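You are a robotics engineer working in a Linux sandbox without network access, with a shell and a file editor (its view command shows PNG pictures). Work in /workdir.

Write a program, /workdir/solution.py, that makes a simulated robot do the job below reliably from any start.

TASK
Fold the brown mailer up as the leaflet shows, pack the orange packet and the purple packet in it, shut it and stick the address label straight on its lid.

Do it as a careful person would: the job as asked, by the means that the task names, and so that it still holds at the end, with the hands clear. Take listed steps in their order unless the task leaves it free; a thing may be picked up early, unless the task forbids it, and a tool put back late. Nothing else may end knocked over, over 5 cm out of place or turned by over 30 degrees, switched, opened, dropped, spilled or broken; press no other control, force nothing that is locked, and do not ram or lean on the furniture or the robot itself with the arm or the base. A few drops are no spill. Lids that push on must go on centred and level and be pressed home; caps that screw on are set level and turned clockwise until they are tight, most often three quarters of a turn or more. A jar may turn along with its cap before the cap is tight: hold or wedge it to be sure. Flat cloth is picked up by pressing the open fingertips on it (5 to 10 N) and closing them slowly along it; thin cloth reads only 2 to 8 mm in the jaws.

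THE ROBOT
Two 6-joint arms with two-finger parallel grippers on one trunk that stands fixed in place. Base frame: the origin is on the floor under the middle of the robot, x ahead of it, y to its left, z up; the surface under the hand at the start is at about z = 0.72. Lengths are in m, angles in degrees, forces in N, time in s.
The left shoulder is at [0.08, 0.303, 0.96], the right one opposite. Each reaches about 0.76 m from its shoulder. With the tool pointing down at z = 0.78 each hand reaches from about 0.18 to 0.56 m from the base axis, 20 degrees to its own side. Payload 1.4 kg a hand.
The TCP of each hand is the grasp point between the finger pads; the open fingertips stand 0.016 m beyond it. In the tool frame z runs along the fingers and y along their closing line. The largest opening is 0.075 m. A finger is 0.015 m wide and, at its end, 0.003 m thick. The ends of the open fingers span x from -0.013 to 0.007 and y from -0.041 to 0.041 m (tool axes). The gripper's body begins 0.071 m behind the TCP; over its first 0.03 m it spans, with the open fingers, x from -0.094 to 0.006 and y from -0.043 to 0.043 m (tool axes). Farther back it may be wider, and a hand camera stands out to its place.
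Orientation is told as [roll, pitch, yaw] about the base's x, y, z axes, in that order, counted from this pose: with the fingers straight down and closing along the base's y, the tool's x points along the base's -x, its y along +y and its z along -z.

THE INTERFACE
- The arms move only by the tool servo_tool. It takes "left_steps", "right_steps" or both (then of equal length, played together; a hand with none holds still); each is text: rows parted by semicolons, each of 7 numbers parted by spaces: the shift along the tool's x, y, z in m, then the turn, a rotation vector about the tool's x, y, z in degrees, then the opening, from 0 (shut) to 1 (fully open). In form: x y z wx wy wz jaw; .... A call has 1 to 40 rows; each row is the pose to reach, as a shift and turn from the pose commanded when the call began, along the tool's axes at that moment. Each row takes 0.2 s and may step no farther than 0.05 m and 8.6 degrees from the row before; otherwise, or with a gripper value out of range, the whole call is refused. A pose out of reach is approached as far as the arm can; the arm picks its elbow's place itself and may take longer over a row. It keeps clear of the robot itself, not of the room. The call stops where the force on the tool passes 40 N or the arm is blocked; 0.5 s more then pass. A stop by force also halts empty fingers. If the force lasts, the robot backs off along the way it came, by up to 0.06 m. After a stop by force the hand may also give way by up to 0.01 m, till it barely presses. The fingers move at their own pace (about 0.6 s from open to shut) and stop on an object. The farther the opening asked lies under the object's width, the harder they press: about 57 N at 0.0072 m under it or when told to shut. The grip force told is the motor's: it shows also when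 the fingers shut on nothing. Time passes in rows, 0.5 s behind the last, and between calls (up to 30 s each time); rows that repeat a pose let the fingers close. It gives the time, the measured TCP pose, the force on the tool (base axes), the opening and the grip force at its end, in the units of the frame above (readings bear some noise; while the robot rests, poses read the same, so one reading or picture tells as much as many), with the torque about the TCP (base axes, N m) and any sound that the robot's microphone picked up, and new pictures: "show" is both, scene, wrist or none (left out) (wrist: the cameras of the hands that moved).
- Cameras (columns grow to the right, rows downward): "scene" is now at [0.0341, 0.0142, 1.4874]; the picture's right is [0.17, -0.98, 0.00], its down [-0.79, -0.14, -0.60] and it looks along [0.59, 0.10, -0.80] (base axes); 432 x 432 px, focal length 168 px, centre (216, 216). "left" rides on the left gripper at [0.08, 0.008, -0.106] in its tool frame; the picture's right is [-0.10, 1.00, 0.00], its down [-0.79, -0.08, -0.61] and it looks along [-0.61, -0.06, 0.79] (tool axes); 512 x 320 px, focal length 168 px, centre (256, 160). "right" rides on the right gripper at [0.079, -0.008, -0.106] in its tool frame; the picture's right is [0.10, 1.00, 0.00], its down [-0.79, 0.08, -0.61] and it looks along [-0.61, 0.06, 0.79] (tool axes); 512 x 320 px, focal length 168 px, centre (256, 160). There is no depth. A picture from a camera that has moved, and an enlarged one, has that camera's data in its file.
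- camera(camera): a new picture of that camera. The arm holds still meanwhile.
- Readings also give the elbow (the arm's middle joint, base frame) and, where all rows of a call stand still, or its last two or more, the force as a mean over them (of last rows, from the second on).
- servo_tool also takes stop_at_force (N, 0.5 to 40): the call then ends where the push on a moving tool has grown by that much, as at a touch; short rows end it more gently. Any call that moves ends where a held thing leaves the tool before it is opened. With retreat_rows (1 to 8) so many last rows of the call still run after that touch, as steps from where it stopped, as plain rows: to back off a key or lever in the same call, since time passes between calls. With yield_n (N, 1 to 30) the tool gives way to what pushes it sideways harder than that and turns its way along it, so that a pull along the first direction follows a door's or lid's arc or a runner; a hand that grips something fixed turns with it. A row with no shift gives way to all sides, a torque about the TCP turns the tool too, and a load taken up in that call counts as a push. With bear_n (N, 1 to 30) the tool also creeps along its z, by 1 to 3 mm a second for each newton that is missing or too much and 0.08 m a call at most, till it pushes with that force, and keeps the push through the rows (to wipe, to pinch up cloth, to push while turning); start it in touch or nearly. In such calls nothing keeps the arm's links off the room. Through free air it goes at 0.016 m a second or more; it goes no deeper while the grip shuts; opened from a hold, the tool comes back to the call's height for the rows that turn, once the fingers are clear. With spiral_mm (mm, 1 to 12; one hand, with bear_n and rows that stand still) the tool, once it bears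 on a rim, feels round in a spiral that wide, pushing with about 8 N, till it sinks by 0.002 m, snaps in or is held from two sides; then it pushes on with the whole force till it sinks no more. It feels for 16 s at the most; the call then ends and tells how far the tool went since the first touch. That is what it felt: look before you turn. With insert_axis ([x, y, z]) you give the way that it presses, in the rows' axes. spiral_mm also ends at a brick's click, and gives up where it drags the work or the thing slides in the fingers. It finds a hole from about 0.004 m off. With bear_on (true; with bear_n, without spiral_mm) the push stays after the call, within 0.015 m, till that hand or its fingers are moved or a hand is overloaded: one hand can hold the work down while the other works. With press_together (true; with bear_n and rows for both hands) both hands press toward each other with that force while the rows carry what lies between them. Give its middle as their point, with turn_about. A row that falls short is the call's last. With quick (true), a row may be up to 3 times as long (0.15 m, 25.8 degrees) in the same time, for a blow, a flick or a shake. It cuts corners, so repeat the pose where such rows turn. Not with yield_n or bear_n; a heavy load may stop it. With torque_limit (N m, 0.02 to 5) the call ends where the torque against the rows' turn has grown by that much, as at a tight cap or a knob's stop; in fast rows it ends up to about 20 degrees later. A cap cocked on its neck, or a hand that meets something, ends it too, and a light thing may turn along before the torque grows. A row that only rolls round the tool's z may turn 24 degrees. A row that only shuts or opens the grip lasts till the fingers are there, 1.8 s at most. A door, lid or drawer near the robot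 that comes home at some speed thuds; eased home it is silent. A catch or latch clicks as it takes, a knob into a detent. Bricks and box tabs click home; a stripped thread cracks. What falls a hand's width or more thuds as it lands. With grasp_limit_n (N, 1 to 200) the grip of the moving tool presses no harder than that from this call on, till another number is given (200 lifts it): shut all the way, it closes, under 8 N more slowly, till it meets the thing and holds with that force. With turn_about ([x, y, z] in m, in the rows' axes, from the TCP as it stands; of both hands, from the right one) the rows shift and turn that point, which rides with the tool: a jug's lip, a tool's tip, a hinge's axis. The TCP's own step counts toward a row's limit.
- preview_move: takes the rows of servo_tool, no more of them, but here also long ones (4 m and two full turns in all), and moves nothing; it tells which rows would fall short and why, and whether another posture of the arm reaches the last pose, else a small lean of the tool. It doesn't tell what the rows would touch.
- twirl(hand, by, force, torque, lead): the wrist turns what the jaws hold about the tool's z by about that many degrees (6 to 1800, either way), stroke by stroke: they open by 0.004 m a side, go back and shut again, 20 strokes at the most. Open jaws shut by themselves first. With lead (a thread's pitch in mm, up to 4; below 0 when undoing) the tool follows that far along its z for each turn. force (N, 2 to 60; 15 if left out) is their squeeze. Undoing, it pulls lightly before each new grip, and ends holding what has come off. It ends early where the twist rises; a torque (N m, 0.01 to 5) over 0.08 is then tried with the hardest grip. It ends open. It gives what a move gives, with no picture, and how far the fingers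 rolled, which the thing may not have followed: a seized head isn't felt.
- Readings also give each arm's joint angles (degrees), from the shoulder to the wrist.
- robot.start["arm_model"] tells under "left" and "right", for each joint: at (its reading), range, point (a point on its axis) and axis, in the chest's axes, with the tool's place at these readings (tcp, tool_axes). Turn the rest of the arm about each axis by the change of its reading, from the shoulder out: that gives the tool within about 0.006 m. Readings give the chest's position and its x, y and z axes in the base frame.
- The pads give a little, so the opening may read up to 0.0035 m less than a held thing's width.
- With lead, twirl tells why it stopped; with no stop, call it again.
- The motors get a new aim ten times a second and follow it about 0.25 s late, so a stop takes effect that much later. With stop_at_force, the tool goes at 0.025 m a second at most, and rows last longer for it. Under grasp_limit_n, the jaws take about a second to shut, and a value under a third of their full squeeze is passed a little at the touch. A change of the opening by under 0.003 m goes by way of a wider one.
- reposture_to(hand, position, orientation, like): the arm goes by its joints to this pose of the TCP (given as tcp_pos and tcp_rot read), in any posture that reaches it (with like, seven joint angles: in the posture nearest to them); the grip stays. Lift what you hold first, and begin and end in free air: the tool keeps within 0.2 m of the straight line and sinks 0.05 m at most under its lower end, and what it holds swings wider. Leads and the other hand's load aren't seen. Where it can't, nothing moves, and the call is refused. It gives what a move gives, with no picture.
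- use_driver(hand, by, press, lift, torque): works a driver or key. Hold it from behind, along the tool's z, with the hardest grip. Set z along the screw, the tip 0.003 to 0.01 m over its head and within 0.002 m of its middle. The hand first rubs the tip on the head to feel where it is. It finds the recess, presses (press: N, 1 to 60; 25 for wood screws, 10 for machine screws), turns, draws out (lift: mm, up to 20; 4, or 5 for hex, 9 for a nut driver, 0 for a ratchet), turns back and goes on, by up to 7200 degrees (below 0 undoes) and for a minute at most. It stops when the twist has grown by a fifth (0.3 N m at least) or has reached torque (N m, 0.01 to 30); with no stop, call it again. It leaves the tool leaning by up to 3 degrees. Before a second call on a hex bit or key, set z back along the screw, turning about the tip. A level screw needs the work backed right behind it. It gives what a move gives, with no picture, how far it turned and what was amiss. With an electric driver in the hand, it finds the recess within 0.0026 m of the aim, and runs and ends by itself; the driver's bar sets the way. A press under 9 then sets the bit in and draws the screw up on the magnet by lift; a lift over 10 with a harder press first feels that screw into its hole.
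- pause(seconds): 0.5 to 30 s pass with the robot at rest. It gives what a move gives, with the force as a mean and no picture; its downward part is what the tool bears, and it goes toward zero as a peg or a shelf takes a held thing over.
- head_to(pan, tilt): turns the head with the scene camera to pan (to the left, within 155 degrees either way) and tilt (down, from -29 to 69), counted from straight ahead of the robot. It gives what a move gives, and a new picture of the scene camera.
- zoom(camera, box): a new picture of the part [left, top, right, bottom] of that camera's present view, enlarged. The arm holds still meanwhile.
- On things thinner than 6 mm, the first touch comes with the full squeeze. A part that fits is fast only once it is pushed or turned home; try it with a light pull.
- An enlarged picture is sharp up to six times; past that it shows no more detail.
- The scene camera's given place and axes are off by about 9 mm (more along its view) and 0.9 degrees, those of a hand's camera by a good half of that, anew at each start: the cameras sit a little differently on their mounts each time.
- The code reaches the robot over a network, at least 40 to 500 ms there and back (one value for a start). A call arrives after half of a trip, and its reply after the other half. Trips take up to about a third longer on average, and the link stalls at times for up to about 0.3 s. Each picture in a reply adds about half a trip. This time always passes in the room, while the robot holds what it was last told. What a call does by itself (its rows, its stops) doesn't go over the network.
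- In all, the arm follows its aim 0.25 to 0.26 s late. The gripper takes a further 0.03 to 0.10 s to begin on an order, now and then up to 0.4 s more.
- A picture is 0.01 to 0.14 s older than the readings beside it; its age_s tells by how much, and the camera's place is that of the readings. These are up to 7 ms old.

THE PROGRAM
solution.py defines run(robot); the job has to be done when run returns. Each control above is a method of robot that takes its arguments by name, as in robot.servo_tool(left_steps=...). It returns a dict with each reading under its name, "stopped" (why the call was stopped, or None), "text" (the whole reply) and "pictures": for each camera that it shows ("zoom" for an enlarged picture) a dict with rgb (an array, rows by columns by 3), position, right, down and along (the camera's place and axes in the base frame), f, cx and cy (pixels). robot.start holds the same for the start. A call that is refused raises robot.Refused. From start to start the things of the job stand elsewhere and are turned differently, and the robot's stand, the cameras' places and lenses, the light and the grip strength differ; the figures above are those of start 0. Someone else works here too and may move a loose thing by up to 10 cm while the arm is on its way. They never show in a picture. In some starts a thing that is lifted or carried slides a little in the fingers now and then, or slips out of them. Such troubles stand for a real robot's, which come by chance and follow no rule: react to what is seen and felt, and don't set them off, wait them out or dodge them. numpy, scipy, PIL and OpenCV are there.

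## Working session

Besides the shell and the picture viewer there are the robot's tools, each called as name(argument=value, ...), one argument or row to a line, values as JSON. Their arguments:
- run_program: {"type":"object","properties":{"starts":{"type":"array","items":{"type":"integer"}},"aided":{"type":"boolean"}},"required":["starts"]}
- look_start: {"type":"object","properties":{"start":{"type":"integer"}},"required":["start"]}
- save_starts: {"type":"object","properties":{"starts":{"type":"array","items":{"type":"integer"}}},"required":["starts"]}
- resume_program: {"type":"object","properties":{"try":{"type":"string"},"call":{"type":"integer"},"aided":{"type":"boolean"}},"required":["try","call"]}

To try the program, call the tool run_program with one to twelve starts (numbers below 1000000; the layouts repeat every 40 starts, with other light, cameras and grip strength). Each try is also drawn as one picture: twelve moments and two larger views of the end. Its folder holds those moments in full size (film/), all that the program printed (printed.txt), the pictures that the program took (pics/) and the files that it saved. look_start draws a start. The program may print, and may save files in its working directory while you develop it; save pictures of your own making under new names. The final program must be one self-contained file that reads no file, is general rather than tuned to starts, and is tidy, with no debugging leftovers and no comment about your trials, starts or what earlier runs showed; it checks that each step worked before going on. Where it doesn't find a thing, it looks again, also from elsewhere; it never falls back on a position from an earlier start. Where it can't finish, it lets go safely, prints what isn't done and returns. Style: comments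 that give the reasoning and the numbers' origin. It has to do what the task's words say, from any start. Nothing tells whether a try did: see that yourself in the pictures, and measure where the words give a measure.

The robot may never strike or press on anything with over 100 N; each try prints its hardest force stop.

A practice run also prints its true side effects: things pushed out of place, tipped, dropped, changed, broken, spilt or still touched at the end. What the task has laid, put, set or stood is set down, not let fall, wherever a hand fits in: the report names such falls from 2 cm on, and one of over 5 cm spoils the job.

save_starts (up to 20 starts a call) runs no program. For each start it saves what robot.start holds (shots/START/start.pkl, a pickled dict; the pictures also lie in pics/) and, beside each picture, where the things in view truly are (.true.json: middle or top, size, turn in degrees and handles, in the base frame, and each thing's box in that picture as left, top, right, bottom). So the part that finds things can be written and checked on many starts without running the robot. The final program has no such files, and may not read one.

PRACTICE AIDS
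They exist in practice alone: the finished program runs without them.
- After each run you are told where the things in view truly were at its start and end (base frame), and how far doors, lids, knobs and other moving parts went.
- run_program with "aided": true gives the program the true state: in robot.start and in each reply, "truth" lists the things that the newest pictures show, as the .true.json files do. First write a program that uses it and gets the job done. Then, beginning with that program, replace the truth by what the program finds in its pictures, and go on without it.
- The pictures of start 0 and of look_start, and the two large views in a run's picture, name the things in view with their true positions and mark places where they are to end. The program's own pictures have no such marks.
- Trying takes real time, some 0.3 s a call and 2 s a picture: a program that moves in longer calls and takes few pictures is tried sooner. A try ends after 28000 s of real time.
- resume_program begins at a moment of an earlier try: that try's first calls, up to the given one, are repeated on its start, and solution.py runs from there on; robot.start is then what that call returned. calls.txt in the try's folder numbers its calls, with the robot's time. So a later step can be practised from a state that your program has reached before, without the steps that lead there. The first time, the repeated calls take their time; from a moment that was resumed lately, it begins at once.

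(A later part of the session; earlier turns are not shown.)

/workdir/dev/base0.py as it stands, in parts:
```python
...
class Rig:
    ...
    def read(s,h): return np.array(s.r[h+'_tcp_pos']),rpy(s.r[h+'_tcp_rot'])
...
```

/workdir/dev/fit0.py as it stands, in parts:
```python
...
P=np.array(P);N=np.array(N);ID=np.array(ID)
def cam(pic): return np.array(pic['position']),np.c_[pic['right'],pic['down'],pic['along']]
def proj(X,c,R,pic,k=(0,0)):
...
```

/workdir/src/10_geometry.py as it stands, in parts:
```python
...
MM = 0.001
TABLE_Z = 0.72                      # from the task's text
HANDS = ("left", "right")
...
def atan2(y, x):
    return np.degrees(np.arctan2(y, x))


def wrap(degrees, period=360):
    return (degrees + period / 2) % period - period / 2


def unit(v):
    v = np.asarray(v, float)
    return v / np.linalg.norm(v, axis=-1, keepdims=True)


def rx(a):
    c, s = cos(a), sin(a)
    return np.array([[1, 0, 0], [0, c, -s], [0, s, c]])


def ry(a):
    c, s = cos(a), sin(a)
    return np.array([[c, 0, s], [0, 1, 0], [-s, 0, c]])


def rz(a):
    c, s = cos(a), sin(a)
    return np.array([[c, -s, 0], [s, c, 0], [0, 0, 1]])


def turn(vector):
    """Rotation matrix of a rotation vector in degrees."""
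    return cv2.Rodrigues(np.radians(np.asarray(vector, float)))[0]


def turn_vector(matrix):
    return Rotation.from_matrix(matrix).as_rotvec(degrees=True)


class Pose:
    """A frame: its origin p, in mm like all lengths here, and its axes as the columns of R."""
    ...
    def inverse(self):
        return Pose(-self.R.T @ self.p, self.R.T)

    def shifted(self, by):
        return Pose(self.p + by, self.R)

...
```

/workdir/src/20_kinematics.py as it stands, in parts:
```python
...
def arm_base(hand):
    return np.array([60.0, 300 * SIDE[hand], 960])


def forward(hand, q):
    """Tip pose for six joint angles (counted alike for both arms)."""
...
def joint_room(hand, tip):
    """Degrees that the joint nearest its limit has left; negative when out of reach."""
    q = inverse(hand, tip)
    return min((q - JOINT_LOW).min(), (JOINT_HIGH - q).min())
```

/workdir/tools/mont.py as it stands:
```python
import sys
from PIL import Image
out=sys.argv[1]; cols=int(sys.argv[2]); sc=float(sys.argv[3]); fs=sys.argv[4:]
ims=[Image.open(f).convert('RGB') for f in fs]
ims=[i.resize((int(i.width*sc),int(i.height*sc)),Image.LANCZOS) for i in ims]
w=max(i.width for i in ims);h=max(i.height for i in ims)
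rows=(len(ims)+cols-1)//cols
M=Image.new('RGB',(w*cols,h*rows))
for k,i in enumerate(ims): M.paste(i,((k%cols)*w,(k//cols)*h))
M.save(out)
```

```bash
cd /workdir; cat > src/30_vision.py <<'E'
# ---------------------------------------------------------------- pictures

class Picture:
    """A picture with its pinhole camera; `pose` may be replaced by a calibrated one."""

    def __init__(self, data):
        self.rgb = np.asarray(data["rgb"], np.float32)
        axes = np.column_stack([data["right"], data["down"], data["along"]])
        self.pose = Pose(np.array(data["position"]) / MM, Rotation.from_matrix(axes).as_matrix())
        self.f = data["f"]
        self.centre = np.array([data["cx"], data["cy"]]) - 0.5
        self.smooth = gaussian_filter(self.rgb, (0.7, 0.7, 0))
        red, green, _ = np.moveaxis(self.smooth, -1, 0)
        # Card is redder and the mat greener than grey, however bright the light is.
        self.redness = (red - green) / (red + green + 10)

    def project(self, points, pose=None):
        seen = (pose or self.pose).inverse() @ points
        return seen[..., :2] / np.maximum(seen[..., 2:], 1) * self.f + self.centre

    def rays(self, pixels):
        flat = (np.asarray(pixels, float) - self.centre) / self.f
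        return np.concatenate([flat, np.ones_like(flat[..., :1])], -1) @ self.pose.R.T

    def on_level(self, pixels, z):
        rays = self.rays(pixels)
        return self.pose.p + rays * (z - self.pose.p[2]) / rays[..., 2:]

    def holds(self, pixels, margin=3):
        size = np.array(self.rgb.shape[1::-1])
        return ((pixels >= margin) & (pixels < size - 1 - margin)).all(-1)

    def from_above(self, image, frame, xs, ys, z=0):
        """`image` resampled on a grid in a plane of `frame`; rows follow ys, columns xs."""
        gx, gy = np.meshgrid(xs, ys)
        pixels = self.project(frame @ np.stack([gx, gy, np.full(gx.shape, z)], -1))
        return cv2.remap(image, pixels.astype(np.float32), None, cv2.INTER_LINEAR)


def sample(image, pixels):
    if image.ndim == 3:
        return np.stack([sample(image[..., c], pixels) for c in range(image.shape[2])], -1)
    return map_coordinates(image, [pixels[..., 1], pixels[..., 0]], order=1, mode="nearest")


def points_along(lines, spacing, inset=0.0):
    """Points on polylines, kept `inset` from each corner, and the lines' directions there."""
    points, directions = [], []
    for line in lines:
        for a, b in zip(np.array(line, float), np.array(line[1:], float)):
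            length = np.linalg.norm(b - a)
            if length > 2 * inset:
                for s in np.linspace(inset, length - inset, max(2, int(length / spacing))):
                    points.append(a + (b - a) * s / length)
                    directions.append((b - a) / length)
    return np.array(points), np.array(directions)


def edge_in_picture(picture, points, directions, pose=None):
    """Pixels of points on edges, and the unit normals of those edges in the picture."""
    pixels = picture.project(points, pose)
    along = unit(picture.project(points + 0.1 * directions, pose) - pixels + 1e-12)
    return pixels, np.stack([-along[..., 1], along[..., 0]], -1)


# Outline of one open finger as its hand's camera sees it, in the fingertips' frame.
FINGER_OUTLINE = np.array([(3.2, 50.2, -33.3), (4.2, 46.1, -25.9), (4.8, 40.9, 1.2), (6, 37.5, -1),
                           (-6, 38.1, 1.5), (-32.5, 39.4, -23)])


def camera_shift_from_fingers(pictures, mount):
    """How far a hand's camera sits from its given mount, by where it sees the open fingers."""
    points, directions = points_along([FINGER_OUTLINE, FINGER_OUTLINE * (1, -1, 1)], 1.0, 0.3)
    _, normals = edge_in_picture(pictures[0], points, directions, mount)
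    best = np.zeros(3)
    for step, count in ((1.5, 12), (0.5, 4), (0.15, 4)):
        ticks = np.arange(-count, count + 1) * step
        shifts = best + np.stack(np.meshgrid(ticks, ticks, ticks[::2]), -1).reshape(-1, 3) @ mount.R.T
        pixels = pictures[0].project(points - shifts[:, None], mount).astype(np.float32)
        across = (normals * max(step, 1)).astype(np.float32)
        score = 0
        for picture in pictures:
            one, other = (cv2.remap(picture.smooth, pixels + s * across, None, cv2.INTER_LINEAR)
                          for s in (1, -1))
            score = score + np.sqrt(np.linalg.norm(one - other, axis=-1)).mean(1)
        best = shifts[score.argmax()]
    return best


E
cat > src/40_blank.py <<'E'
# --------------------------------------------------------------- the blank
# The mailer's frame: origin on the table under the middle of its floor, x toward the
# right wall, y toward the lid. Sizes are measured on pictures of the flat blank.

CARD = 3.0
SLOT = [(74.3, 16.5), (74.3, 38.5), (78.7, 38.5), (78.7, 16.5), (74.3, 16.5)]
# Cut edges of the right half, with the card to their left. The narrow slits are left out.
HALF_OUTLINE = [
    [(10, -107), (80, -107)], [(80, -105.2), (102, -103.7), (127.8, -90), (127.8, -59)],
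    [(128, -54), (138.2, -54)], [(138.2, -50), (197.7, -47), (197.7, -38)],
    [(197.7, -17), (197.7, 17)], [(197.7, 38), (197.7, 47), (138.2, 50)], [(138.2, 54), (128, 54)],
    [(127.8, 59), (127.8, 90), (102, 103.7), (80, 105.2)], [(117.5, 153), (117.5, 186), (72, 202.5)],
    [(67, 211), (67, 235)], [(45, 257.7), (0, 257.7)],
    SLOT, [(x, -y) for x, y in SLOT[::-1]]]
BLANK_EDGES = ([[(x, y, CARD / 2) for x, y in line] for line in HALF_OUTLINE]
               + [[(-x, y, CARD / 2) for x, y in line[::-1]] for line in HALF_OUTLINE])
HALF_SHAPE = [(80, -107), (102, -104), (128, -90), (128, -54), (138, -54), (198, -47), (198, 47),
              (138, 54), (128, 54), (128, 90), (102, 104), (76, 108), (98, 124), (117.5, 153),
              (117.5, 186), (72, 203), (67, 240), (50, 258)]
BLANK_SHAPE = np.array(HALF_SHAPE + [(-x, y) for x, y in HALF_SHAPE[::-1]])


def on_table(x, y, yaw):
    return Pose((x, y, TABLE_Z), rz(yaw))


def search_blank(picture):
    """Rough pose of the flat blank: its shape, turned in steps, matched to the view from above."""
    cell = 4
    xs, ys = np.arange(-200, 1100, cell), np.arange(-750, 750, cell)
    redness = picture.from_above(picture.redness, on_table(0, 0, 0), xs, ys)
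    middle = redness[np.ix_(abs(ys) < 350, (xs > 250) & (xs < 650))]
    mat, card = np.percentile(middle, [20, 90])
    cardlike = np.clip((redness - (mat + card) / 2) / (card - mat) * 4, -1, 1).astype(np.float32)
    best = (-np.inf,)
    for yaw in range(0, 360, 4):
        shape = np.zeros((151, 151), np.uint8)
        cv2.fillPoly(shape, [np.rint(BLANK_SHAPE @ rz(yaw)[:2, :2].T / cell + 75).astype(np.int32)], 1)
        template = (2.0 * shape - cv2.dilate(shape, np.ones((11, 11)))).astype(np.float32)
        _, score, _, (column, row) = cv2.minMaxLoc(cv2.matchTemplate(cardlike, template, cv2.TM_CCORR))
        best = max(best, (score / abs(template).sum(), xs[column + 75], ys[row + 75], yaw))
    return on_table(*best[1:]), best[0]


def find_cut_edges(picture, points, directions, pose, reach):
    """Where, within `reach` pixels of each expected edge point, card gives way to the mat."""
    pixels, normals = edge_in_picture(picture, points, directions, pose)
    offsets = np.arange(-reach - 2, reach + 2.01, 0.25)
    probes = pixels[:, None] + normals[:, None] * offsets[:, None]
    red, redness = sample(picture.smooth[..., 0], probes), sample(picture.redness, probes)
    inside = picture.holds(pixels)
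    if inside.sum() < 20:
        return pixels, normals, np.zeros(len(pixels), bool)
    mat, card = np.percentile(redness[inside], [10, 85])
    step = ((red[:, 5:-11] - red[:, 11:-5]) * (redness[:, :-16] > 0.3 * mat + 0.7 * card)
            * (np.minimum(redness[:, 16:], redness[:, 12:-4]) < 0.4 * mat + 0.6 * card))
    found = pixels + normals * offsets[8:-8][step.argmax(1)][:, None]
    return found, normals, inside & (step.max(1) > 8)


def camera_from_edges(picture, pose, edges=BLANK_EDGES, reaches=(25, 15, 8, 4, 3)):
    """The camera's pose in the mailer's frame, refined from `pose`, and how many points fit."""
    points, directions = points_along(edges, 2.5, 2)
    fitting = 0
    for reach in reaches:
        found, normals, good = find_cut_edges(picture, points, directions, pose, reach)
        if good.sum() < 20:
            return pose, 0

        def moved(v):
            return Pose(pose.p + v[:3], turn(v[3:]) @ pose.R)

        def misses(v):
            return ((picture.project(points[good], moved(v)) - found[good]) * normals[good]).sum(1)

        fit = least_squares(misses, np.zeros(6), loss="cauchy", f_scale=reach / 6)
        pose, fitting = moved(fit.x), int((abs(fit.fun) < 1).sum())
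    return pose, fitting


E
sed -i 's/^TABLE_Z = 0.72  /TABLE_Z = 720.0 /' src/10_geometry.py
cat > dev/lib.py <<'E'
import glob,pickle,json,sys,time
for _f in sorted(glob.glob('/workdir/src/*.py')): exec(compile(open(_f).read(),_f,'exec'))
np.set_printoptions(precision=1,suppress=True,linewidth=170)
E
cat > /tmp/a.py <<'E'
exec(open('dev/lib.py').read())
S=[];ims=[]
for s in range(40):
    d=pickle.load(open(f'shots/{s}/start.pkl','rb'))
    for h in HANDS:
        a=d[h+'_tcp_rot'];T=Pose(np.array(d[h+'_tcp_pos'])/MM,rz(a[2])@ry(a[1])@rx(a[0])@FINGERS_DOWN)@TCP_TO_TIP
        p=Picture(d['pictures'][h]);m=T.inverse()@p.pose
        sh=camera_shift_from_fingers([p],m);S.append(sh)
        im=cv2.resize(p.rgb[125:195,180:332].astype('u1'),None,fx=2,fy=2)
        for sg in(1,-1):
            u=(p.project(FINGER_OUTLINE*(1,sg,1),m.shifted(sh))-(180,125)+.5)*2-.5
            cv2.polylines(im,[np.rint(u*16).astype('i4')],False,(255,0,0),1,cv2.LINE_AA,4)
        ims.append(im)
    if s<40:
        p=Picture(d['pictures']['scene']);t=time.time();B,sc=search_blank(p);m=json.load(open(f'shots/{s}/pics/000_scene.true.json'))['things'][0]
        print(s,(B.p-np.array(m['centre'])*1000)[:2].round(),wrap(B.yaw-m['yaw']).round(),'%.2f'%sc,end=' | ')
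S=np.array(S);print(np.median(S,0),S.mean(0),S.std(0),abs(S).max(0))
cv2.imwrite('/tmp/m.png',np.vstack([np.hstack(ims[i*4:i*4+4]) for i in range(4)])[...,::-1])
E
time python3 /tmp/a.py
```

```text
0 [-13. -23.] -2.0 0.93 | 1 [-18.   6.] -1.0 0.82 | 2 [32.  0.] 1.0 0.75 | 3 [30. 10.] 0.0 0.90 | 4 [18.  0.] -1.0 0.73 | 5 [-13. -20.] 0.0 0.87 | 6 [-9. -5.] -1.0 0.81 | 7 [  7. -19.] 2.0 0.89 | 8 [ 0. -9.] 2.0 0.61 | 9 [-5. 18.] 2.0 0.80 | 10 [ -1. -23.] -1.0 0.79 | 11 [-13.  -5.] 1.0 0.87 | 12 [-2.  1.] 3.0 0.90 | 13 [-8. -4.] -2.0 0.91 | 14 [7. 0.] 1.0 0.89 | 15 [20.  6.] -1.0 0.89 | 16 [-8.  4.] 1.0 0.79 | 17 [17.  7.] 0.0 0.82 | 18 [ 1. -8.] -1.0 0.81 | 19 [-8.  0.] 1.0 0.75 | 20 [-3. -5.] 1.0 0.93 | 21 [19. 17.] 1.0 0.80 | 22 [ 1. -4.] -1.0 0.84 | 23 [-21.  -7.] -2.0 0.80 | 24 [-1. 10.] 2.0 0.85 | 25 [13. -3.] -2.0 0.81 | 26 [-11.  -8.] -1.0 0.78 | 27 [21. 35.] -1.0 0.84 | 28 [-4. -8.] -0.0 0.90 | 29 [9. 3.] 1.0 0.93 | 30 [22. -5.] 2.0 0.81 | 31 [4. 6.] 0.0 0.87 | 32 [  9. -11.] 1.0 0.85 | 33 [-11.  -1.] 2.0 0.83 | 34 [-8. -9.] -2.0 0.89 | 35 [14. -5.] 1.0 0.85 | 36 [ 6. -4.] 1.0 0.73 | 37 [18.  3.] 0.0 0.92 | 38 [-4. -4.] 0.0 0.70 | 39 [13. 16.] 2.0 0.92 | [0.2 0.2 0.2] [ 0.4 -0.1  0.6] [5.2 3.6 5.8] [14.7 12.9 14.1]
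real	0m39.250s
user	0m24.031s
sys	0m4.868s
```

View /tmp/m.png

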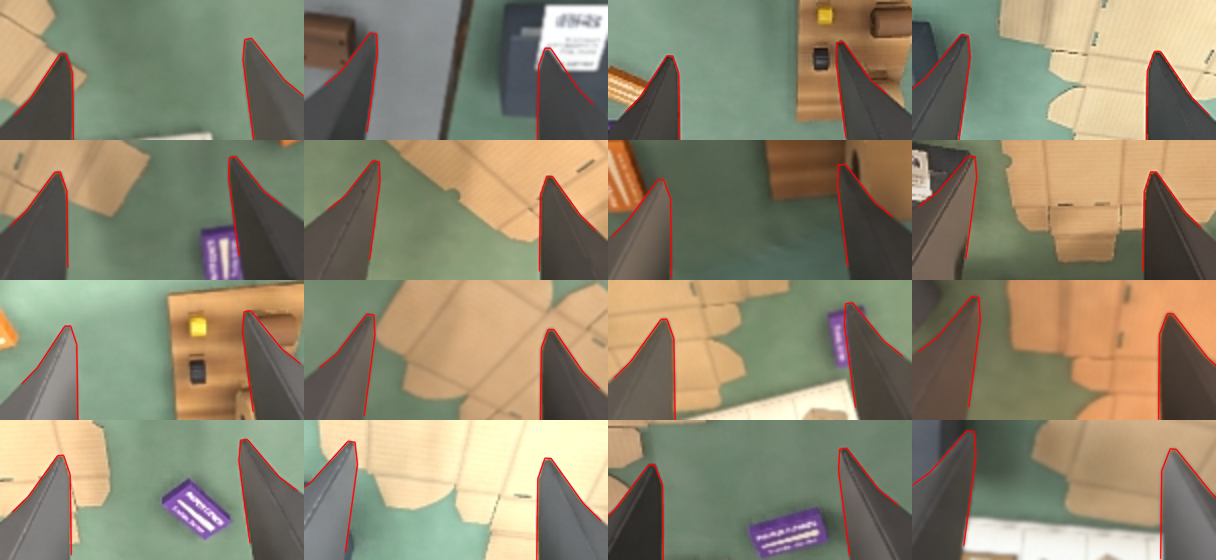

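```bash
cd /workdir; cat > src/50_rig.py <<'E'
# ----------------------------------------------------------------- the rig

FULL_OPENING = 75.0


def hand_at(p, heading, lean=0.0, toward=0.0):
    """Fingertips at p, pointing down, with the gripper's body on the `heading` side of them and
    its camera opposite; then the whole hand leant by `lean` to the side `toward`."""
    return Pose(p, turn(lean * np.array([-sin(toward), cos(toward), 0])) @ rz(heading) @ FINGERS_DOWN)


class Arm:
    """One arm's commanded pose, and what tells its true pose from the one that it reads."""

    def __init__(self, hand):
        self.hand = hand
        self.offsets = np.zeros(6)      # true joint angles less those read
        self.mount = None               # the camera's true pose in the tips' frame
        self.command = None
        self.opening = FULL_OPENING

    def true(self, read):
        return forward(self.hand, inverse(self.hand, read) + self.offsets)

    def as_read(self, true):
        q = inverse(self.hand, true) - self.offsets
        return forward(self.hand, np.clip(q, JOINT_LOW + 1, JOINT_HIGH - 1))


class Rig:
    """Both arms and the cameras, addressed in true poses of the base frame."""

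    def __init__(self, robot):
        self.robot = robot
        self.reply = robot.start
        self.head = None                # the scene camera's calibrated pose
        self.arms = {hand: Arm(hand) for hand in HANDS}
        for hand, arm in self.arms.items():
            arm.command = self.read(hand)
            arm.mount = arm.command.inverse() @ Picture(robot.start["pictures"][hand]).pose

    def read(self, hand):
        roll, pitch, yaw = self.reply[hand + "_tcp_rot"]
        R = rz(yaw) @ ry(pitch) @ rx(roll) @ FINGERS_DOWN
        return Pose(np.array(self.reply[hand + "_tcp_pos"]) / MM, R) @ TCP_TO_TIP

    def tip(self, hand):
        return self.arms[hand].true(self.read(hand))

    def aim(self, hand):
        return self.arms[hand].true(self.arms[hand].command)

    def width(self, hand):
        return self.reply[hand + "_grip_width"] / MM

    def move(self, step=25.0, rest=0, left=None, right=None, **options):
        """Go through each hand's waypoints, the n-th of both together, at most `step` mm a row.

        A waypoint is a pose or (pose, opening). Returns why the robot stopped short, or None.
        """
        paths = {hand: path if isinstance(path, list) else [path]
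                 for hand, path in zip(HANDS, (left, right)) if path is not None}
        rows = {hand: [(self.aim(hand), self.arms[hand].opening)] for hand in paths}
        for index in range(max(map(len, paths.values()))):
            legs, count = {}, 1
            for hand, path in paths.items():
                start, goal = rows[hand][-1], path[min(index, len(path) - 1)]
                legs[hand] = start, goal = start, (goal if isinstance(goal, tuple) else (goal, start[1]))
                angle = np.linalg.norm(turn_vector(start[0].R.T @ goal[0].R))
                # A row may turn 8.6 degrees; the fingers need three rows for their whole way.
                count = max(count, np.linalg.norm(goal[0].p - start[0].p) / step,
                            angle / min(8, step), abs(goal[1] - start[1]) / 25)
            for hand, (start, goal) in legs.items():
                rows[hand] += [(start[0].toward(goal[0], s), start[1] + s * (goal[1] - start[1]))
                               for s in np.linspace(0, 1, int(np.ceil(count)) + 1)[1:]]
        rows = {hand: path[1:] + path[-1:] * rest for hand, path in rows.items()}
        for first in range(0, len(next(iter(rows.values()))), 40):
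            stopped = self.send({hand: path[first:first + 40] for hand, path in rows.items()}, options)
            if stopped:
                return stopped
        return None

    def send(self, rows, options):
        steps = {}
        for hand, path in rows.items():
            arm = self.arms[hand]
            back, lines = arm.command.inverse(), []
            for pose, arm.opening in path:
                arm.command = arm.as_read(pose)
                shift = back @ arm.command @ TCP_TO_TIP.inverse()
                row = [*(shift.p + TCP_TO_TIP.p) * MM, *turn_vector(shift.R), arm.opening / FULL_OPENING]
                lines.append(" ".join(f"{value:.5f}" for value in row))
            steps[hand + "_steps"] = "; ".join(lines)
        self.reply = self.robot.servo_tool(**steps, **options)
        for hand in rows:
            # Rows count from the robot's own command, which stays where a cut-short move ended.
            if self.reply["stopped"] or f"{hand} hand out of reach" in self.reply["text"]:
                self.arms[hand].command = self.read(hand)
        return self.reply["stopped"]

    def hand_picture(self, hand):
        picture = Picture(self.robot.camera(camera=hand)["pictures"][hand])
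        picture.pose = self.tip(hand) @ self.arms[hand].mount
        return picture

    def aim_head(self):
        self.overview = Picture(self.robot.head_to(pan=0, tilt=60)["pictures"]["scene"])
        self.head = self.overview.pose

    def head_picture(self, middle, radius):
        """An enlarged scene picture of everything within `radius` of the point `middle`."""
        column, row = self.overview.project(np.array(middle, float), self.head)
        half = self.overview.f * radius / np.linalg.norm(middle - self.head.p)
        box = np.clip([column - half, row - half, column + half, row + half], 0, 431)
        picture = Picture(self.robot.zoom(camera="scene", box=[int(v) for v in box])["pictures"]["zoom"])
        picture.pose = self.head
        return picture

    def park(self, *hands):
        """Out of the scene camera's view of the work, high over everything on the table."""
        self.move(40, **{hand: hand_at((300, 370 * SIDE[hand], 930), 0) for hand in hands})


E
cat > src/60_calibrate.py <<'E'
# ------------------------------------------------------------- calibration

def calibration_views(hand, blank):
    """Poses over the blank that differ enough in roll and lean to tell the joints' errors apart."""
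    toward = blank @ (0, 50, 0) - arm_base(hand)
    ahead = atan2(toward[1], toward[0])
    reach = min(np.hypot(*toward[:2]) - 20, 410)
    spot = arm_base(hand) * (1, 1, 0) + (reach * cos(ahead), reach * sin(ahead), TABLE_Z + 110)
    return [hand_at(spot, ahead + SIDE[hand] * roll, lean, ahead + SIDE[hand] * side)
            for roll, lean, side in ((50, 0, 0), (0, 25, 180), (-55, 0, 0), (-10, 25, -110), (20, 25, 110))]


def calibrate(rig, blank):
    """Find the joints' and hand cameras' errors, with the flat blank as the target."""
    views, shifts = [], {}
    for hand, arm in rig.arms.items():
        pictures, guess = [], blank
        for pose in calibration_views(hand, blank):
            rig.move(40, rest=1, **{hand: (pose, FULL_OPENING)})
            picture = rig.hand_picture(hand)
            pictures.append(picture)
            seen, fitting = camera_from_edges(picture, guess.inverse() @ picture.pose)
            if fitting > 150:
                guess = picture.pose @ seen.inverse()
                views.append((hand, inverse(hand, rig.read(hand)), seen))
        shifts[hand] = camera_shift_from_fingers(pictures, arm.mount)
        rig.park(hand)

    def unpack(v):
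        arms = {hand: (part[:6], Pose(rig.arms[hand].mount.p + part[6:9], turn(part[9:]) @ rig.arms[hand].mount.R))
                for hand, part in zip(HANDS, v[3:].reshape(2, 12))}
        return on_table(*(v[:3] + (*blank.p[:2], blank.yaw))), arms

    def misses(v):
        target, arms = unpack(v)
        out = []
        for hand, q, seen in views:
            miss = (target @ seen).inverse() @ forward(hand, q + arms[hand][0]) @ arms[hand][1]
            out += [miss.p, turn_vector(miss.R) / 0.25]
        for hand, part in zip(HANDS, v[3:].reshape(2, 12)):
            # The fingers fix where the tips lie in the camera's frame, best across its view.
            tips = arms[hand][1].inverse().p - rig.arms[hand].mount.shifted(shifts[hand]).inverse().p
            out += [part[:6] / 1.5, part[9:] / 0.4, tips / (0.3, 0.3, 1.0)]
        return np.concatenate(out)

    fit = least_squares(misses, np.zeros(27), loss="soft_l1", f_scale=2)
    blank, arms = unpack(fit.x)
    for hand, arm in rig.arms.items():
        arm.offsets, arm.mount = arms[hand]
    log("calib", len(views), np.sqrt(np.mean(fit.fun ** 2)), fit.x, shifts)
    return blank


E
cat > dev/harness.py <<'E'
# development only: logging, state saving and restoring
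import pickle,time,os,traceback
np.set_printoptions(precision=1,suppress=True,linewidth=200)
def log(*a):
    with open('log.txt','a') as f: print(*[round(float(x),2) if isinstance(x,(float,np.floating)) else x for x in a],file=f)
SHORT={'front wall':'F','back wall':'B','lid':'Lid','tuck flap':'Tk'}
for _s in('left','right'):
    for _n,_k in(('front ear','fe'),('back ear','be'),('outer wall','o'),('wall top','t'),('inner wall','i'),('lid wing','w')): SHORT[_s+' '+_n]=_s[0].upper()+_k
class Spy:
    def __init__(s,robot,n=0): s.r=robot;s.start=robot.start;s.Refused=robot.Refused;s.n=n;s.T={};s.eat(robot.start)
    def eat(s,r):
        s.now={t['name']:t for t in r.get('truth') or []};s.T.update(s.now)
    def __getattr__(s,k):
        def f(**kw):
            r=getattr(s.r,k)(**kw);s.n+=1;s.eat(r)
            if k=='servo_tool':
                for l in r['text'].split('\n'):
                    if not l.startswith(('left_','right_','time_s','chest','head pan')) and 'joints allow' not in l: log('   !',s.n,l[:230])
            return r
        return f
def truth_box(rig):
    m=rig.robot.T['brown mailer'];return on_table(m['centre'][0]*1000,m['centre'][1]*1000,m['yaw'])
def angles(rig): return {SHORT[n[13:]]:t['now'] for n,t in rig.robot.now.items() if n[13:] in SHORT}
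def say(rig,tag,box=None,*hands):
    m=rig.robot.T.get('brown mailer');s=f"#{rig.robot.n} t{rig.reply['time_s']:.0f} {tag}"
    if m: s+=f" M{[round(v*1000) for v in m['centre']]} y{m['yaw']:.0f} t{m['tilt']} "+' '.join(f'{k}={v:.0f}' for k,v in sorted(angles(rig).items()) if abs(v)>.5)
    for h in hands:
        B=(box or Pose()).inverse();s+=f" |{h[0]} {B@rig.tip(h).p} e{B.R@(rig.tip(h).p-rig.aim(h).p)} F{(B.R@rig.reply[h+'_wrist_force']).round().astype(int)} w{rig.width(h):.1f}"
    log(s)
NS=[0]
def keep(p,tag):
    NS[0]+=1;im=np.ascontiguousarray((p.rgb if hasattr(p,'rgb') else p)[...,::-1].astype('u1'));cv2.putText(im,tag,(4,16),0,.55,(0,255,255),2);cv2.imwrite(f's{NS[0]:02d}.jpg',im)
def snap(rig,tag,box,cam='scene',r=170):
    p=rig.head_picture(box@(0,20,30),r) if cam=='scene' else rig.hand_picture(cam);keep(p,tag)
    pickle.dump((tag,cam,p.rgb.astype('u1'),p.pose.p,p.pose.R,p.f,p.centre,rig.robot.now,box.p,box.R),open(f's{NS[0]:02d}.pkl','wb'));return p
def _enc(o):
    if isinstance(o,(Pose,Arm,Picture)): return ('@',type(o).__name__,{k:_enc(v) for k,v in o.__dict__.items() if k not in('rgb','smooth','redness')})
    if isinstance(o,dict): return {k:_enc(v) for k,v in o.items()}
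    return o
def _dec(o):
    if isinstance(o,tuple) and len(o)==3 and isinstance(o[0],str) and o[0]=='@':
        x=object.__new__(globals()[o[1]]);x.__dict__=_dec(o[2]);return x
    if isinstance(o,dict): return {k:_dec(v) for k,v in o.items()}
    return o
def save(rig,name,**extra):
    pickle.dump((rig.robot.n,_enc({k:v for k,v in rig.__dict__.items() if k not in('robot',)}),_enc(extra)),open(f'state_{name}.pkl','wb'));log('SAVED',name,'call',rig.robot.n)
def load(robot,run,name):
    n,d,e=pickle.load(open(f'/workdir/runs/{run}/state_{name}.pkl','rb'));rig=object.__new__(Rig);rig.__dict__=_dec(d);rig.robot=Spy(robot,n)
    return rig,_dec(e)
_send=Rig.send
def _send2(s,rows,o):
    for h,p in rows.items():
        r=[joint_room(h,x[0]) for x in p]
        if min(r)<1: log('   ! limit',h,inverse(h,p[int(np.argmin(r))][0]))
    return _send(s,rows,o)
Rig.send=_send2
def run(robot):
    try: main(robot)
    except Exception: log(traceback.format_exc());print(traceback.format_exc()[-600:])
E
cat > mk.sh <<'E'
#!/bin/bash
# dev build: src + harness + experiment
cd /workdir; cat src/*.py dev/harness.py "$@" > solution.py; python3 -c "exec(open('solution.py').read())"
E
cat > last.sh <<'E'
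#!/bin/bash
# show the newest try's log and build /tmp/m.png from its snaps
cd /workdir; D=$(ls -d runs/*/ | tail -1); echo $D; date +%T; sed 's/  */ /g; s/\[ /[/g' $D/log.txt; ls $D/s*.jpg >/dev/null 2>&1 && python3 tools/mont.py /tmp/m.png ${1:-4} ${2:-0.8} $D/s*.jpg
E
chmod +x *.sh
cat > dev/e1.py <<'E'
def main(robot):
    rig=Rig(Spy(robot))
    rig.park(*HANDS);rig.aim_head()
    B,sc=search_blank(rig.overview)
    p=rig.head_picture(B@(0,70,0),260);seen,n=camera_from_edges(p,B.inverse()@p.pose);log(sc,n)
    B=calibrate(rig,B);rig.head=B@seen;log(B.p,B.yaw,rig.head.p-p.pose.p);say(rig,'cal')
    save(rig,'cal',B=B)
    # drag
    G=on_table(380,0,-90)
    h=lambda z:hand_at((0,20,z),45)
    rig.move(40,left=[B@h(60),B@h(12)])
    for z in(8,5,2,-1,-4): rig.move(5,left=B@h(z));say(rig,f'z{z}',B,'left')
    rig.move(6,left=G@h(-4));say(rig,'drag',G,'left')
    rig.move(10,left=G@h(40));say(rig,'up',G,'left')
    p=rig.hand_picture('left');seen,n=camera_from_edges(p,G.inverse()@p.pose);E=p.pose@seen.inverse();log(E.p,E.yaw,n)
    B=on_table(*E.p[:2],E.yaw)
    hl=lambda z:B@hand_at((-110,0,z),0,20,180)
    hr=lambda y,z:B@hand_at((35,y,z),180,50,270)
    rig.move(left=[hl(40),hl(10)],right=[(hr(-120,120),0),hr(-120,20)])
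    rig.move(4,left=hl(-10),right=hr(-120,6));say(rig,'hold',B,*HANDS)
    save(rig,'hold',B=B)
    for z in(3,1,-1): rig.move(right=hr(-120,z));say(rig,f'z{z}',B,'right')
    snap(rig,'pre',B,r=220)
    for y in(-112,-108,-105,-102,-99): rig.move(3,right=hr(y,0));say(rig,f'y{y}',B,'right')
    snap(rig,'push',B,'right')
    for a in(4,8,12,20,30,45):
        rig.move(3,right=hr(-52.5-46*cos(a),46*sin(a)));say(rig,f'a{a}',B,'right')
    snap(rig,'45',B,'right');snap(rig,'45',B,'left')
    save(rig,'a45',B=B)
E
./mk.sh dev/e1.py
```

```text
(no output)
```

run_program(
  starts=[1],
  aided=true,
)

```text
start 1: the program ran to its end; ended at 86 s after 54 calls; force stops 0; side effects: none; picture: runs/006_start1/film.png
truly, at the start (base frame, m): brown mailer middle [0.414, -0.024, 0.721], turned -91.0 degrees; orange packet middle [0.505, 0.259, 0.728], turned 54.0 degrees; brown mailer inside top [0.418, -0.024, 0.723], turned -91.0 degrees; purple packet middle [0.601, 0.2, 0.728], turned 85.0 degrees; address label middle [0.459, -0.368, 0.795], turned -84.0 degrees; brown mailer right front ear middle [0.333, -0.125, 0.721], turned to -0.0 degrees (shut 90.0, open 0.0); pin cap middle [0.38, 0.535, 0.738], turned -47.0 degrees; brown mailer right wall top middle [0.412, -0.166, 0.721], turned to 0.0 degrees (shut 90.0, open 0.0); brown mailer right outer wall middle [0.412, -0.135, 0.721], turned to -0.0 degrees (shut 90.0, open 0.0); brown mailer right inner wall middle [0.411, -0.196, 0.721], turned to 0.0 degrees (shut 90.0, open 0.0); brown mailer front wall middle [0.334, -0.023, 0.721], turned to 0.0 degrees (shut 90.0, open 0.0); wooden hub middle [0.39, 0.615, 0.746], turned -118.0 degrees; axle cap middle [0.445, 0.534, 0.742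], turned 81.0 degrees; brown mailer right back ear middle [0.491, -0.128, 0.721], turned to 0.0 degrees (shut 90.0, open 0.0); bobbin cradle middle [0.465, 0.58, 0.73], turned -90.0 degrees; brown mailer back wall middle [0.494, -0.025, 0.721], turned to -0.0 degrees (shut 90.0, open 0.0)
truly, at the end (base frame, m): brown mailer middle [0.411, -0.021, 0.722], turned -91.0 degrees; orange packet middle [0.505, 0.259, 0.728], turned 54.0 degrees; brown mailer inside top [0.415, -0.021, 0.723], turned -91.0 degrees; purple packet middle [0.601, 0.2, 0.728], turned 85.0 degrees; address label middle [0.459, -0.368, 0.795], turned -84.0 degrees; brown mailer left outer wall middle [0.413, 0.09, 0.722], turned to 0.0 degrees (shut 90.0, open 0.0); brown mailer left wall top middle [0.413, 0.121, 0.722], turned to -0.0 degrees (shut 90.0, open 0.0); brown mailer left inner wall middle [0.414, 0.151, 0.722], turned to -0.0 degrees (shut 90.0, open 0.0); brown mailer left front ear middle [0.334, 0.083, 0.722], turned to 0.0 degrees (shut 90.0, open 0.0); brown mailer left back ear middle [0.491, 0.081, 0.722], turned to 0.0 degrees (shut 90.0, open 0.0); brown mailer front wall middle [0.332, -0.02, 0.722], turned to 0.0 degrees (shut 90.0, open 0.0); brown mailer right front ear middle [0.332, -0.123, 0.722], turned to 0.0 degrees (shut 90.0, open 0.0); brown mailer back wall middle [0.492, -0.022, 0.722], turned to 0.0 degrees (shut 90.0, open 0.0); brown mailer left lid wing middle [0.572, 0.069, 0.722], turned to 0.0 degrees (shut 90.0, open 0.0); brown mailer right outer wall middle [0.41, -0.132, 0.722], turned to 0.0 degrees (shut 90.0, open 0.0); brown mailer right wall top middle [0.41, -0.163, 0.722], turned to -0.0 degrees (shut 90.0, open 0.0)
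truly, parts that move: brown mailer right front ear turns from 90 (shut) to 0 (open) degrees: -0 at the start, -0 to -0 on the way, 0 at the end; brown mailer right wall top turns from 90 (shut) to 0 (open) degrees: 0 at the start, 0 to 0 on the way, -0 at the end; brown mailer right outer wall turns from 90 (shut) to 0 (open) degrees: -0 at the start, -0 to -0 on the way, 0 at the end; brown mailer right inner wall turns from 90 (shut) to 0 (open) degrees: 0 at the start, 0 to 0 on the way, 0 at the end; brown mailer front wall turns from 90 (shut) to 0 (open) degrees: 0 at the start, 0 to 0 on the way, 0 at the end; brown mailer right back ear turns from 90 (shut) to 0 (open) degrees: 0 at the start, 0 to 0 on the way, 0 at the end; brown mailer back wall turns from 90 (shut) to 0 (open) degrees: -0 at the start, -0 to -0 on the way, 0 at the end; brown mailer left inner wall turns from 90 (shut) to 0 (open) degrees: 0 at the start, 0 to 0 on the way, -0 at the end
```

```bash
/workdir/last.sh 2 1
```

```text
runs/006_start1/
15:43:18
0.83 524
calib 10 0.57 [23.6 -10.7 0.7 0.4 0.4 0.2 -1.2 -1.4 -1.1 12. 4.1 -4.8 -0.2 -0.3 0.1 -0.1 0.4 0.3 -0.3 -1.6 -2.3 0.3 1.9 8.6 0.5 0. -0.2] {'left': array([11.3, 4.5, -5.4]), 'right': array([0.4, 1.1, 8.7])}
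[415.6 -28.7 720. ] -91.27 [-2.3 -4.3 9.2]
#25 t42 cal M[414, -24, 721] y-91 t0 
SAVED cal call 25
 ! limit left [-41.6 81.7 -76.2 84.5 0. 4.6]
 ! limit left [-41.6 89.2 -76.2 81.7 0. 4.6]
#27 t49 z8 M[414, -24, 721] y-91 t0 |l [-17.9 -3.7 -0.4] e[2.6 0.3 10.5] F[1 -2 12] w74.7
 ! limit left [-41.6 89.7 -76.2 81.3 -0. 4.6]
#28 t51 z5 M[413, -24, 721] y-91 t0 |l [-17.6 -2.8 -1. ] e[2.8 1.3 12.9] F[3 1 17] w74.7
 ! limit left [-41.6 90. -76.2 81. -0. 4.6]
#29 t54 z2 M[413, -24, 721] y-91 t0 |l [-18.7 -3.5 -1.9] e[1.8 0.6 14.9] F[3 0 20] w74.7
 ! limit left [-41.6 90.3 -76.2 80.6 -0. 4.6]
#30 t56 z-1 M[413, -24, 721] y-91 t0 |l [-18.9 -4.4 -2. ] e[1.6 -0.3 17.8] F[3 0 21] w74.7
 ! limit left [-41.6 90.7 -76.2 80.3 -0. 4.6]
#31 t59 z-4 M[413, -23, 721] y-91 t0 |l [-19.1 -4.2 -3.6] e[1.5 0. 19.2] F[3 -1 24] w74.7
#32 t60 drag M[413, -23, 721] y-91 t0 |l [13.6 35.8 2.3] e[13.6 15.8 6.3] F[-1 -2 9] w74.7
#33 t62 up M[411, -21, 722] y-91 t0 |l [0.7 19.4 38.3] e[0.7 -0.6 -1.7] F[0 0 -3] w74.8
[412.2 -25.9 720.5] -91.2 314
 ! 35 right hand out of reach, approached as far as the arm can: row 17 (row 17: the arm would meet the robot's body; short by 0.021 m and 0.0 degrees)
 ! 36 right hand out of reach, approached as far as the arm can: row 2 (row 2: the arm would meet the robot's body; short by 0.006 m and 0.0 degrees)
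#36 t68 hold M[411, -21, 722] y-91 t0 |l [-111.3 -0.3 17.3] e[-1.3 -0.3 27.3] F[0 0 2] w74.8 |r [34.4 -120.9 64.8] e[0. 0. 0.] F[2 0 2] w0.0
SAVED hold call 36
 ! 37 right hand out of reach, approached as far as the arm can: row 1 (row 1: the arm would meet the robot's body; short by 0.02 m and 0.0 degrees)
#37 t69 z3 M[411, -21, 722] y-91 t0 |r [34.4 -120.9 64.8] e[0. 0. 0.] F[1 -1 2] w0.0
 ! 38 right hand out of reach, approached as far as the arm can: row 1 (row 1: the arm would meet the robot's body; short by 0.021 m and 0.0 degrees)
#38 t70 z1 M[411, -21, 722] y-91 t0 |r [34.4 -120.9 64.8] e[0. 0. 0.] F[1 -1 3] w0.0
 ! 39 right hand out of reach, approached as far as the arm can: row 1 (row 1: the arm would meet the robot's body; short by 0.022 m and 0.0 degrees)
#39 t71 z-1 M[411, -21, 722] y-91 t0 |r [34.4 -120.9 64.8] e[0. 0. 0.] F[1 0 2] w0.0
 ! 41 right hand out of reach, approached as far as the arm can: row 1 (row 1: the arm would meet the robot's body; short by 0.004 m and 0.0 degrees)
#41 t73 y-112 M[411, -21, 722] y-91 t0 |r [34.4 -120.9 64.8] e[0. 0. 0.] F[1 -1 2] w0.0
 ! 42 right hand out of reach, approached as far as the arm can: row 2 (row 2: the arm would meet the robot's body; short by 0.006 m and 0.0 degrees)
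#42 t74 y-108 M[411, -21, 722] y-91 t0 |r [34.4 -120.9 64.8] e[0. 0. 0.] F[1 -1 1] w0.0
 ! 43 right hand out of reach, approached as far as the arm can: row 2 (row 2: the arm would meet the robot's body; short by 0.006 m and 0.0 degrees)
#43 t75 y-105 M[411, -21, 722] y-91 t0 |r [34.4 -120.9 64.8] e[0. 0. 0.] F[1 -1 2] w0.0
 ! 44 right hand out of reach, approached as far as the arm can: row 2 (row 2: the arm would meet the robot's body; short by 0.006 m and 0.0 degrees)
#44 t76 y-102 M[411, -21, 722] y-91 t0 |r [34.4 -120.9 64.8] e[0. 0. 0.] F[2 0 3] w0.0
 ! 45 right hand out of reach, approached as far as the arm can: row 1 (row 1: the arm would meet the robot's body; short by 0.003 m and 0.0 degrees)
#45 t77 y-99 M[411, -21, 722] y-91 t0 |r [34.4 -120.9 64.8] e[0. 0. 0.] F[0 0 2] w0.0
 ! 47 right hand out of reach, approached as far as the arm can: row 1 (row 1: the arm would meet the robot's body; short by 0.003 m and 0.0 degrees)
#47 t79 a4 M[411, -21, 722] y-91 t0 |r [34.4 -120.9 64.7] e[0. 0. 0.] F[2 0 1] w0.0
 ! 48 right hand out of reach, approached as far as the arm can: row 2 (row 2: the arm would meet the robot's body; short by 0.006 m and 0.0 degrees)
#48 t80 a8 M[411, -21, 722] y-91 t0 |r [34.4 -120.9 64.7] e[0. 0. 0.] F[1 -1 1] w0.0
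 ! 49 right hand out of reach, approached as far as the arm can: row 1 (row 1: the arm would meet the robot's body; short by 0.003 m and 0.0 degrees)
#49 t81 a12 M[411, -21, 722] y-91 t0 |r [34.4 -120.9 64.7] e[0. 0. 0.] F[1 0 3] w0.0
 ! 50 right hand out of reach, approached as far as the arm can: row 2 (row 2: the arm would meet the robot's body; short by 0.005 m and 0.0 degrees)
#50 t82 a20 M[411, -21, 722] y-91 t0 |r [34.4 -120.9 64.7] e[0. 0. 0.] F[0 -1 1] w0.0
 ! 51 right hand out of reach, approached as far as the arm can: row 2 (row 2: the arm would meet the robot's body; short by 0.006 m and 0.0 degrees)
#51 t84 a30 M[411, -21, 722] y-91 t0 |r [34.4 -120.8 64.7] e[0. 0. 0.] F[1 1 2] w0.0
 ! 52 right hand out of reach, approached as far as the arm can: row 1 (row 1: the arm would meet the robot's body; short by 0.003 m and 0.0 degrees)
#52 t85 a45 M[411, -21, 722] y-91 t0 |r [34.1 -120.6 64.4] e[0. 0. 0.] F[0 -1 2] w0.0
SAVED a45 call 54
```

View /tmp/m.png

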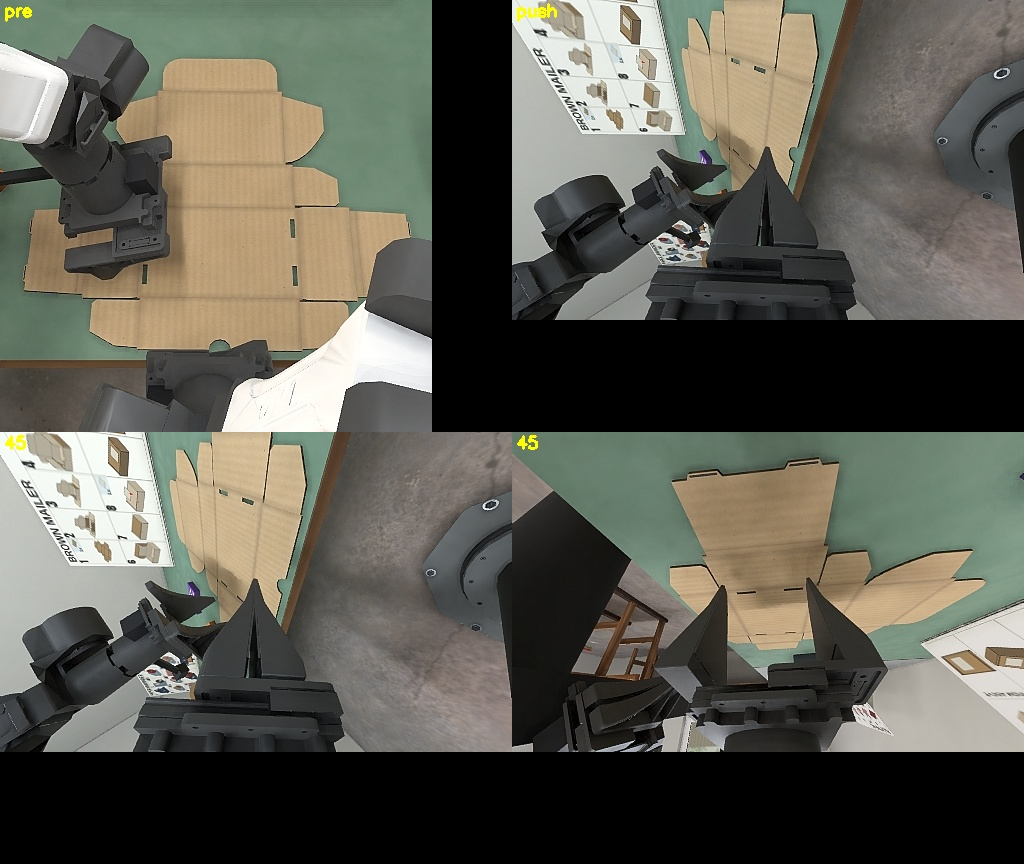

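```bash
cd /workdir
sed -i "s/if not l.startswith(('left_','right_','time_s','chest','head pan')) and 'joints allow' not in l: log('   !',s.n,l\[:230\])/if not l.startswith(('left_','right_','time_s','chest','head pan')) and 'joints allow' not in l: log('   !',s.n,l.replace(', approached as far as the arm can','')[:200]);s.bad=s.__dict__.get('bad',0)+('out of reach' in l);assert s.bad<3/" dev/harness.py
cat > dev/e1.py <<'E'
def main(robot):
    rig,e=load(robot,'006_start1','cal');B=e['B']
    G=on_table(400,0,-90)
    h=lambda z:hand_at((0,0,z),45,20,225)
    rig.move(40,left=[B@h(60),B@h(12)])
    for z in(5,2,-1,-4): rig.move(5,left=B@h(z));say(rig,f'z{z}',B,'left')
    rig.move(6,left=G@h(-4));say(rig,'drag',G,'left')
    rig.move(10,left=G@h(40));say(rig,'up',G,'left')
    p=rig.hand_picture('left');seen,n=camera_from_edges(p,G.inverse()@p.pose);E=p.pose@seen.inverse();log(E.p,E.yaw,n)
    B=on_table(*E.p[:2],E.yaw)
    hl=lambda z:B@hand_at((-60,0,z),0,30,180)
    hr=lambda y,z:B@hand_at((45,y,z),215,50,305)
    rig.move(left=[hl(40),hl(10)],right=[(hr(-125,120),0),hr(-125,20)])
    rig.move(4,left=hl(-10),right=hr(-125,6));say(rig,'hold',B,*HANDS)
    save(rig,'hold',B=B)
    for z in(3,1,-1): rig.move(right=hr(-125,z));say(rig,f'z{z}',B,'right')
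    for y in(-114,-110,-106,-102,-99): rig.move(3,right=hr(y,0));say(rig,f'y{y}',B,'right')
    snap(rig,'push',B,'right')
    for a in(4,8,12,20,30,45):
        rig.move(3,right=hr(-52.5-46*cos(a),46*sin(a)));say(rig,f'a{a}',B,'right')
    snap(rig,'45',B,'right');snap(rig,'45',B,'left')
    save(rig,'a45',B=B)
E
./mk.sh dev/e1.py
```

```text
(no output)
```

resume_program(
  try="006_start1",
  call=25,
  aided=true,
)

```text
start 1: the program ran to its end; ended at 61 s after 11 calls; force stops 0; side effects: none; picture: runs/007_start1/film.png
truly, at the start (base frame, m): brown mailer middle [0.414, -0.024, 0.721], turned -91.0 degrees; orange packet middle [0.505, 0.259, 0.728], turned 54.0 degrees; brown mailer inside top [0.418, -0.024, 0.723], turned -91.0 degrees; purple packet middle [0.601, 0.2, 0.728], turned 85.0 degrees; address label middle [0.459, -0.368, 0.795], turned -84.0 degrees; brown mailer right front ear middle [0.333, -0.125, 0.721], turned to -0.0 degrees (shut 90.0, open 0.0); pin cap middle [0.38, 0.535, 0.738], turned -47.0 degrees; brown mailer right wall top middle [0.412, -0.166, 0.721], turned to 0.0 degrees (shut 90.0, open 0.0); brown mailer right outer wall middle [0.412, -0.135, 0.721], turned to -0.0 degrees (shut 90.0, open 0.0); brown mailer right inner wall middle [0.411, -0.196, 0.721], turned to 0.0 degrees (shut 90.0, open 0.0); brown mailer front wall middle [0.334, -0.023, 0.721], turned to 0.0 degrees (shut 90.0, open 0.0); wooden hub middle [0.39, 0.615, 0.746], turned -118.0 degrees; axle cap middle [0.445, 0.534, 0.742], turned 81.0 degrees; brown mailer right back ear middle [0.491, -0.128, 0.721], turned to 0.0 degrees (shut 90.0, open 0.0); bobbin cradle middle [0.465, 0.58, 0.73], turned -90.0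 degrees; brown mailer back wall middle [0.494, -0.025, 0.721], turned to -0.0 degrees (shut 90.0, open 0.0)
truly, at the end (base frame, m): brown mailer middle [0.41, -0.01, 0.722], turned -91.0 degrees; orange packet middle [0.505, 0.259, 0.728], turned 54.0 degrees; brown mailer inside top [0.414, -0.01, 0.723], turned -91.0 degrees; purple packet middle [0.601, 0.2, 0.728], turned 85.0 degrees; address label middle [0.459, -0.368, 0.795], turned -84.0 degrees; brown mailer left outer wall middle [0.411, 0.101, 0.722], turned to 0.0 degrees (shut 90.0, open 0.0); brown mailer left wall top middle [0.412, 0.131, 0.722], turned to -0.0 degrees (shut 90.0, open 0.0); brown mailer left front ear middle [0.333, 0.094, 0.722], turned to 0.0 degrees (shut 90.0, open 0.0); brown mailer left back ear middle [0.49, 0.091, 0.722], turned to 0.0 degrees (shut 90.0, open 0.0); brown mailer left inner wall middle [0.412, 0.162, 0.722], turned to -0.0 degrees (shut 90.0, open 0.0); brown mailer front wall middle [0.33, -0.009, 0.722], turned to 0.0 degrees (shut 90.0, open 0.0); brown mailer back wall middle [0.49, -0.012, 0.722], turned to 0.0 degrees (shut 90.0, open 0.0); brown mailer right front ear middle [0.329, -0.112, 0.722], turned to 0.0 degrees (shut 90.0, open 0.0); brown mailer left lid wing middle [0.57, 0.079, 0.722], turned to 0.0 degrees (shut 90.0, open 0.0); brown mailer lid middle [0.568, -0.013, 0.722], turned to -0.0 degrees (shut 90.0, open 0.0); brown mailer right outer wall middle [0.408, -0.121, 0.722], turned to 0.0 degrees (shut 90.0, open 0.0)
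truly, parts that move: brown mailer right front ear turns from 90 (shut) to 0 (open) degrees: -0 at the start, -0 to -0 on the way, 0 at the end; brown mailer right wall top turns from 90 (shut) to 0 (open) degrees: 0 at the start, 0 to 0 on the way, 0 at the end; brown mailer right outer wall turns from 90 (shut) to 0 (open) degrees: -0 at the start, -0 to -0 on the way, 0 at the end; brown mailer right inner wall turns from 90 (shut) to 0 (open) degrees: 0 at the start, 0 to 0 on the way, 0 at the end; brown mailer front wall turns from 90 (shut) to 0 (open) degrees: 0 at the start, 0 to 0 on the way, 0 at the end; brown mailer right back ear turns from 90 (shut) to 0 (open) degrees: 0 at the start, 0 to 0 on the way, 0 at the end; brown mailer back wall turns from 90 (shut) to 0 (open) degrees: -0 at the start, -0 to -0 on the way, 0 at the end; brown mailer left inner wall turns from 90 (shut) to 0 (open) degrees: 0 at the start, 0 to 0 on the way, -0 at the end
tions)
                 ~~~~~~~~~~~~~~~~~~~~~^^^^^^^^^^^^^^^^^^^^
  File "solution.py", line 501, in f
    if not l.startswith(('left_','right_','time_s','chest','head pan')) and 'joints allow' not in l: log('   !',s.n,l.replace(', approached as far as the arm can','')[:200]);s.bad=s.__dict__.get('bad',0)+('out of reach' in l);assert s.bad<3
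                                                                                                                                                                                                                                         ^^^^^^^
AssertionError
```

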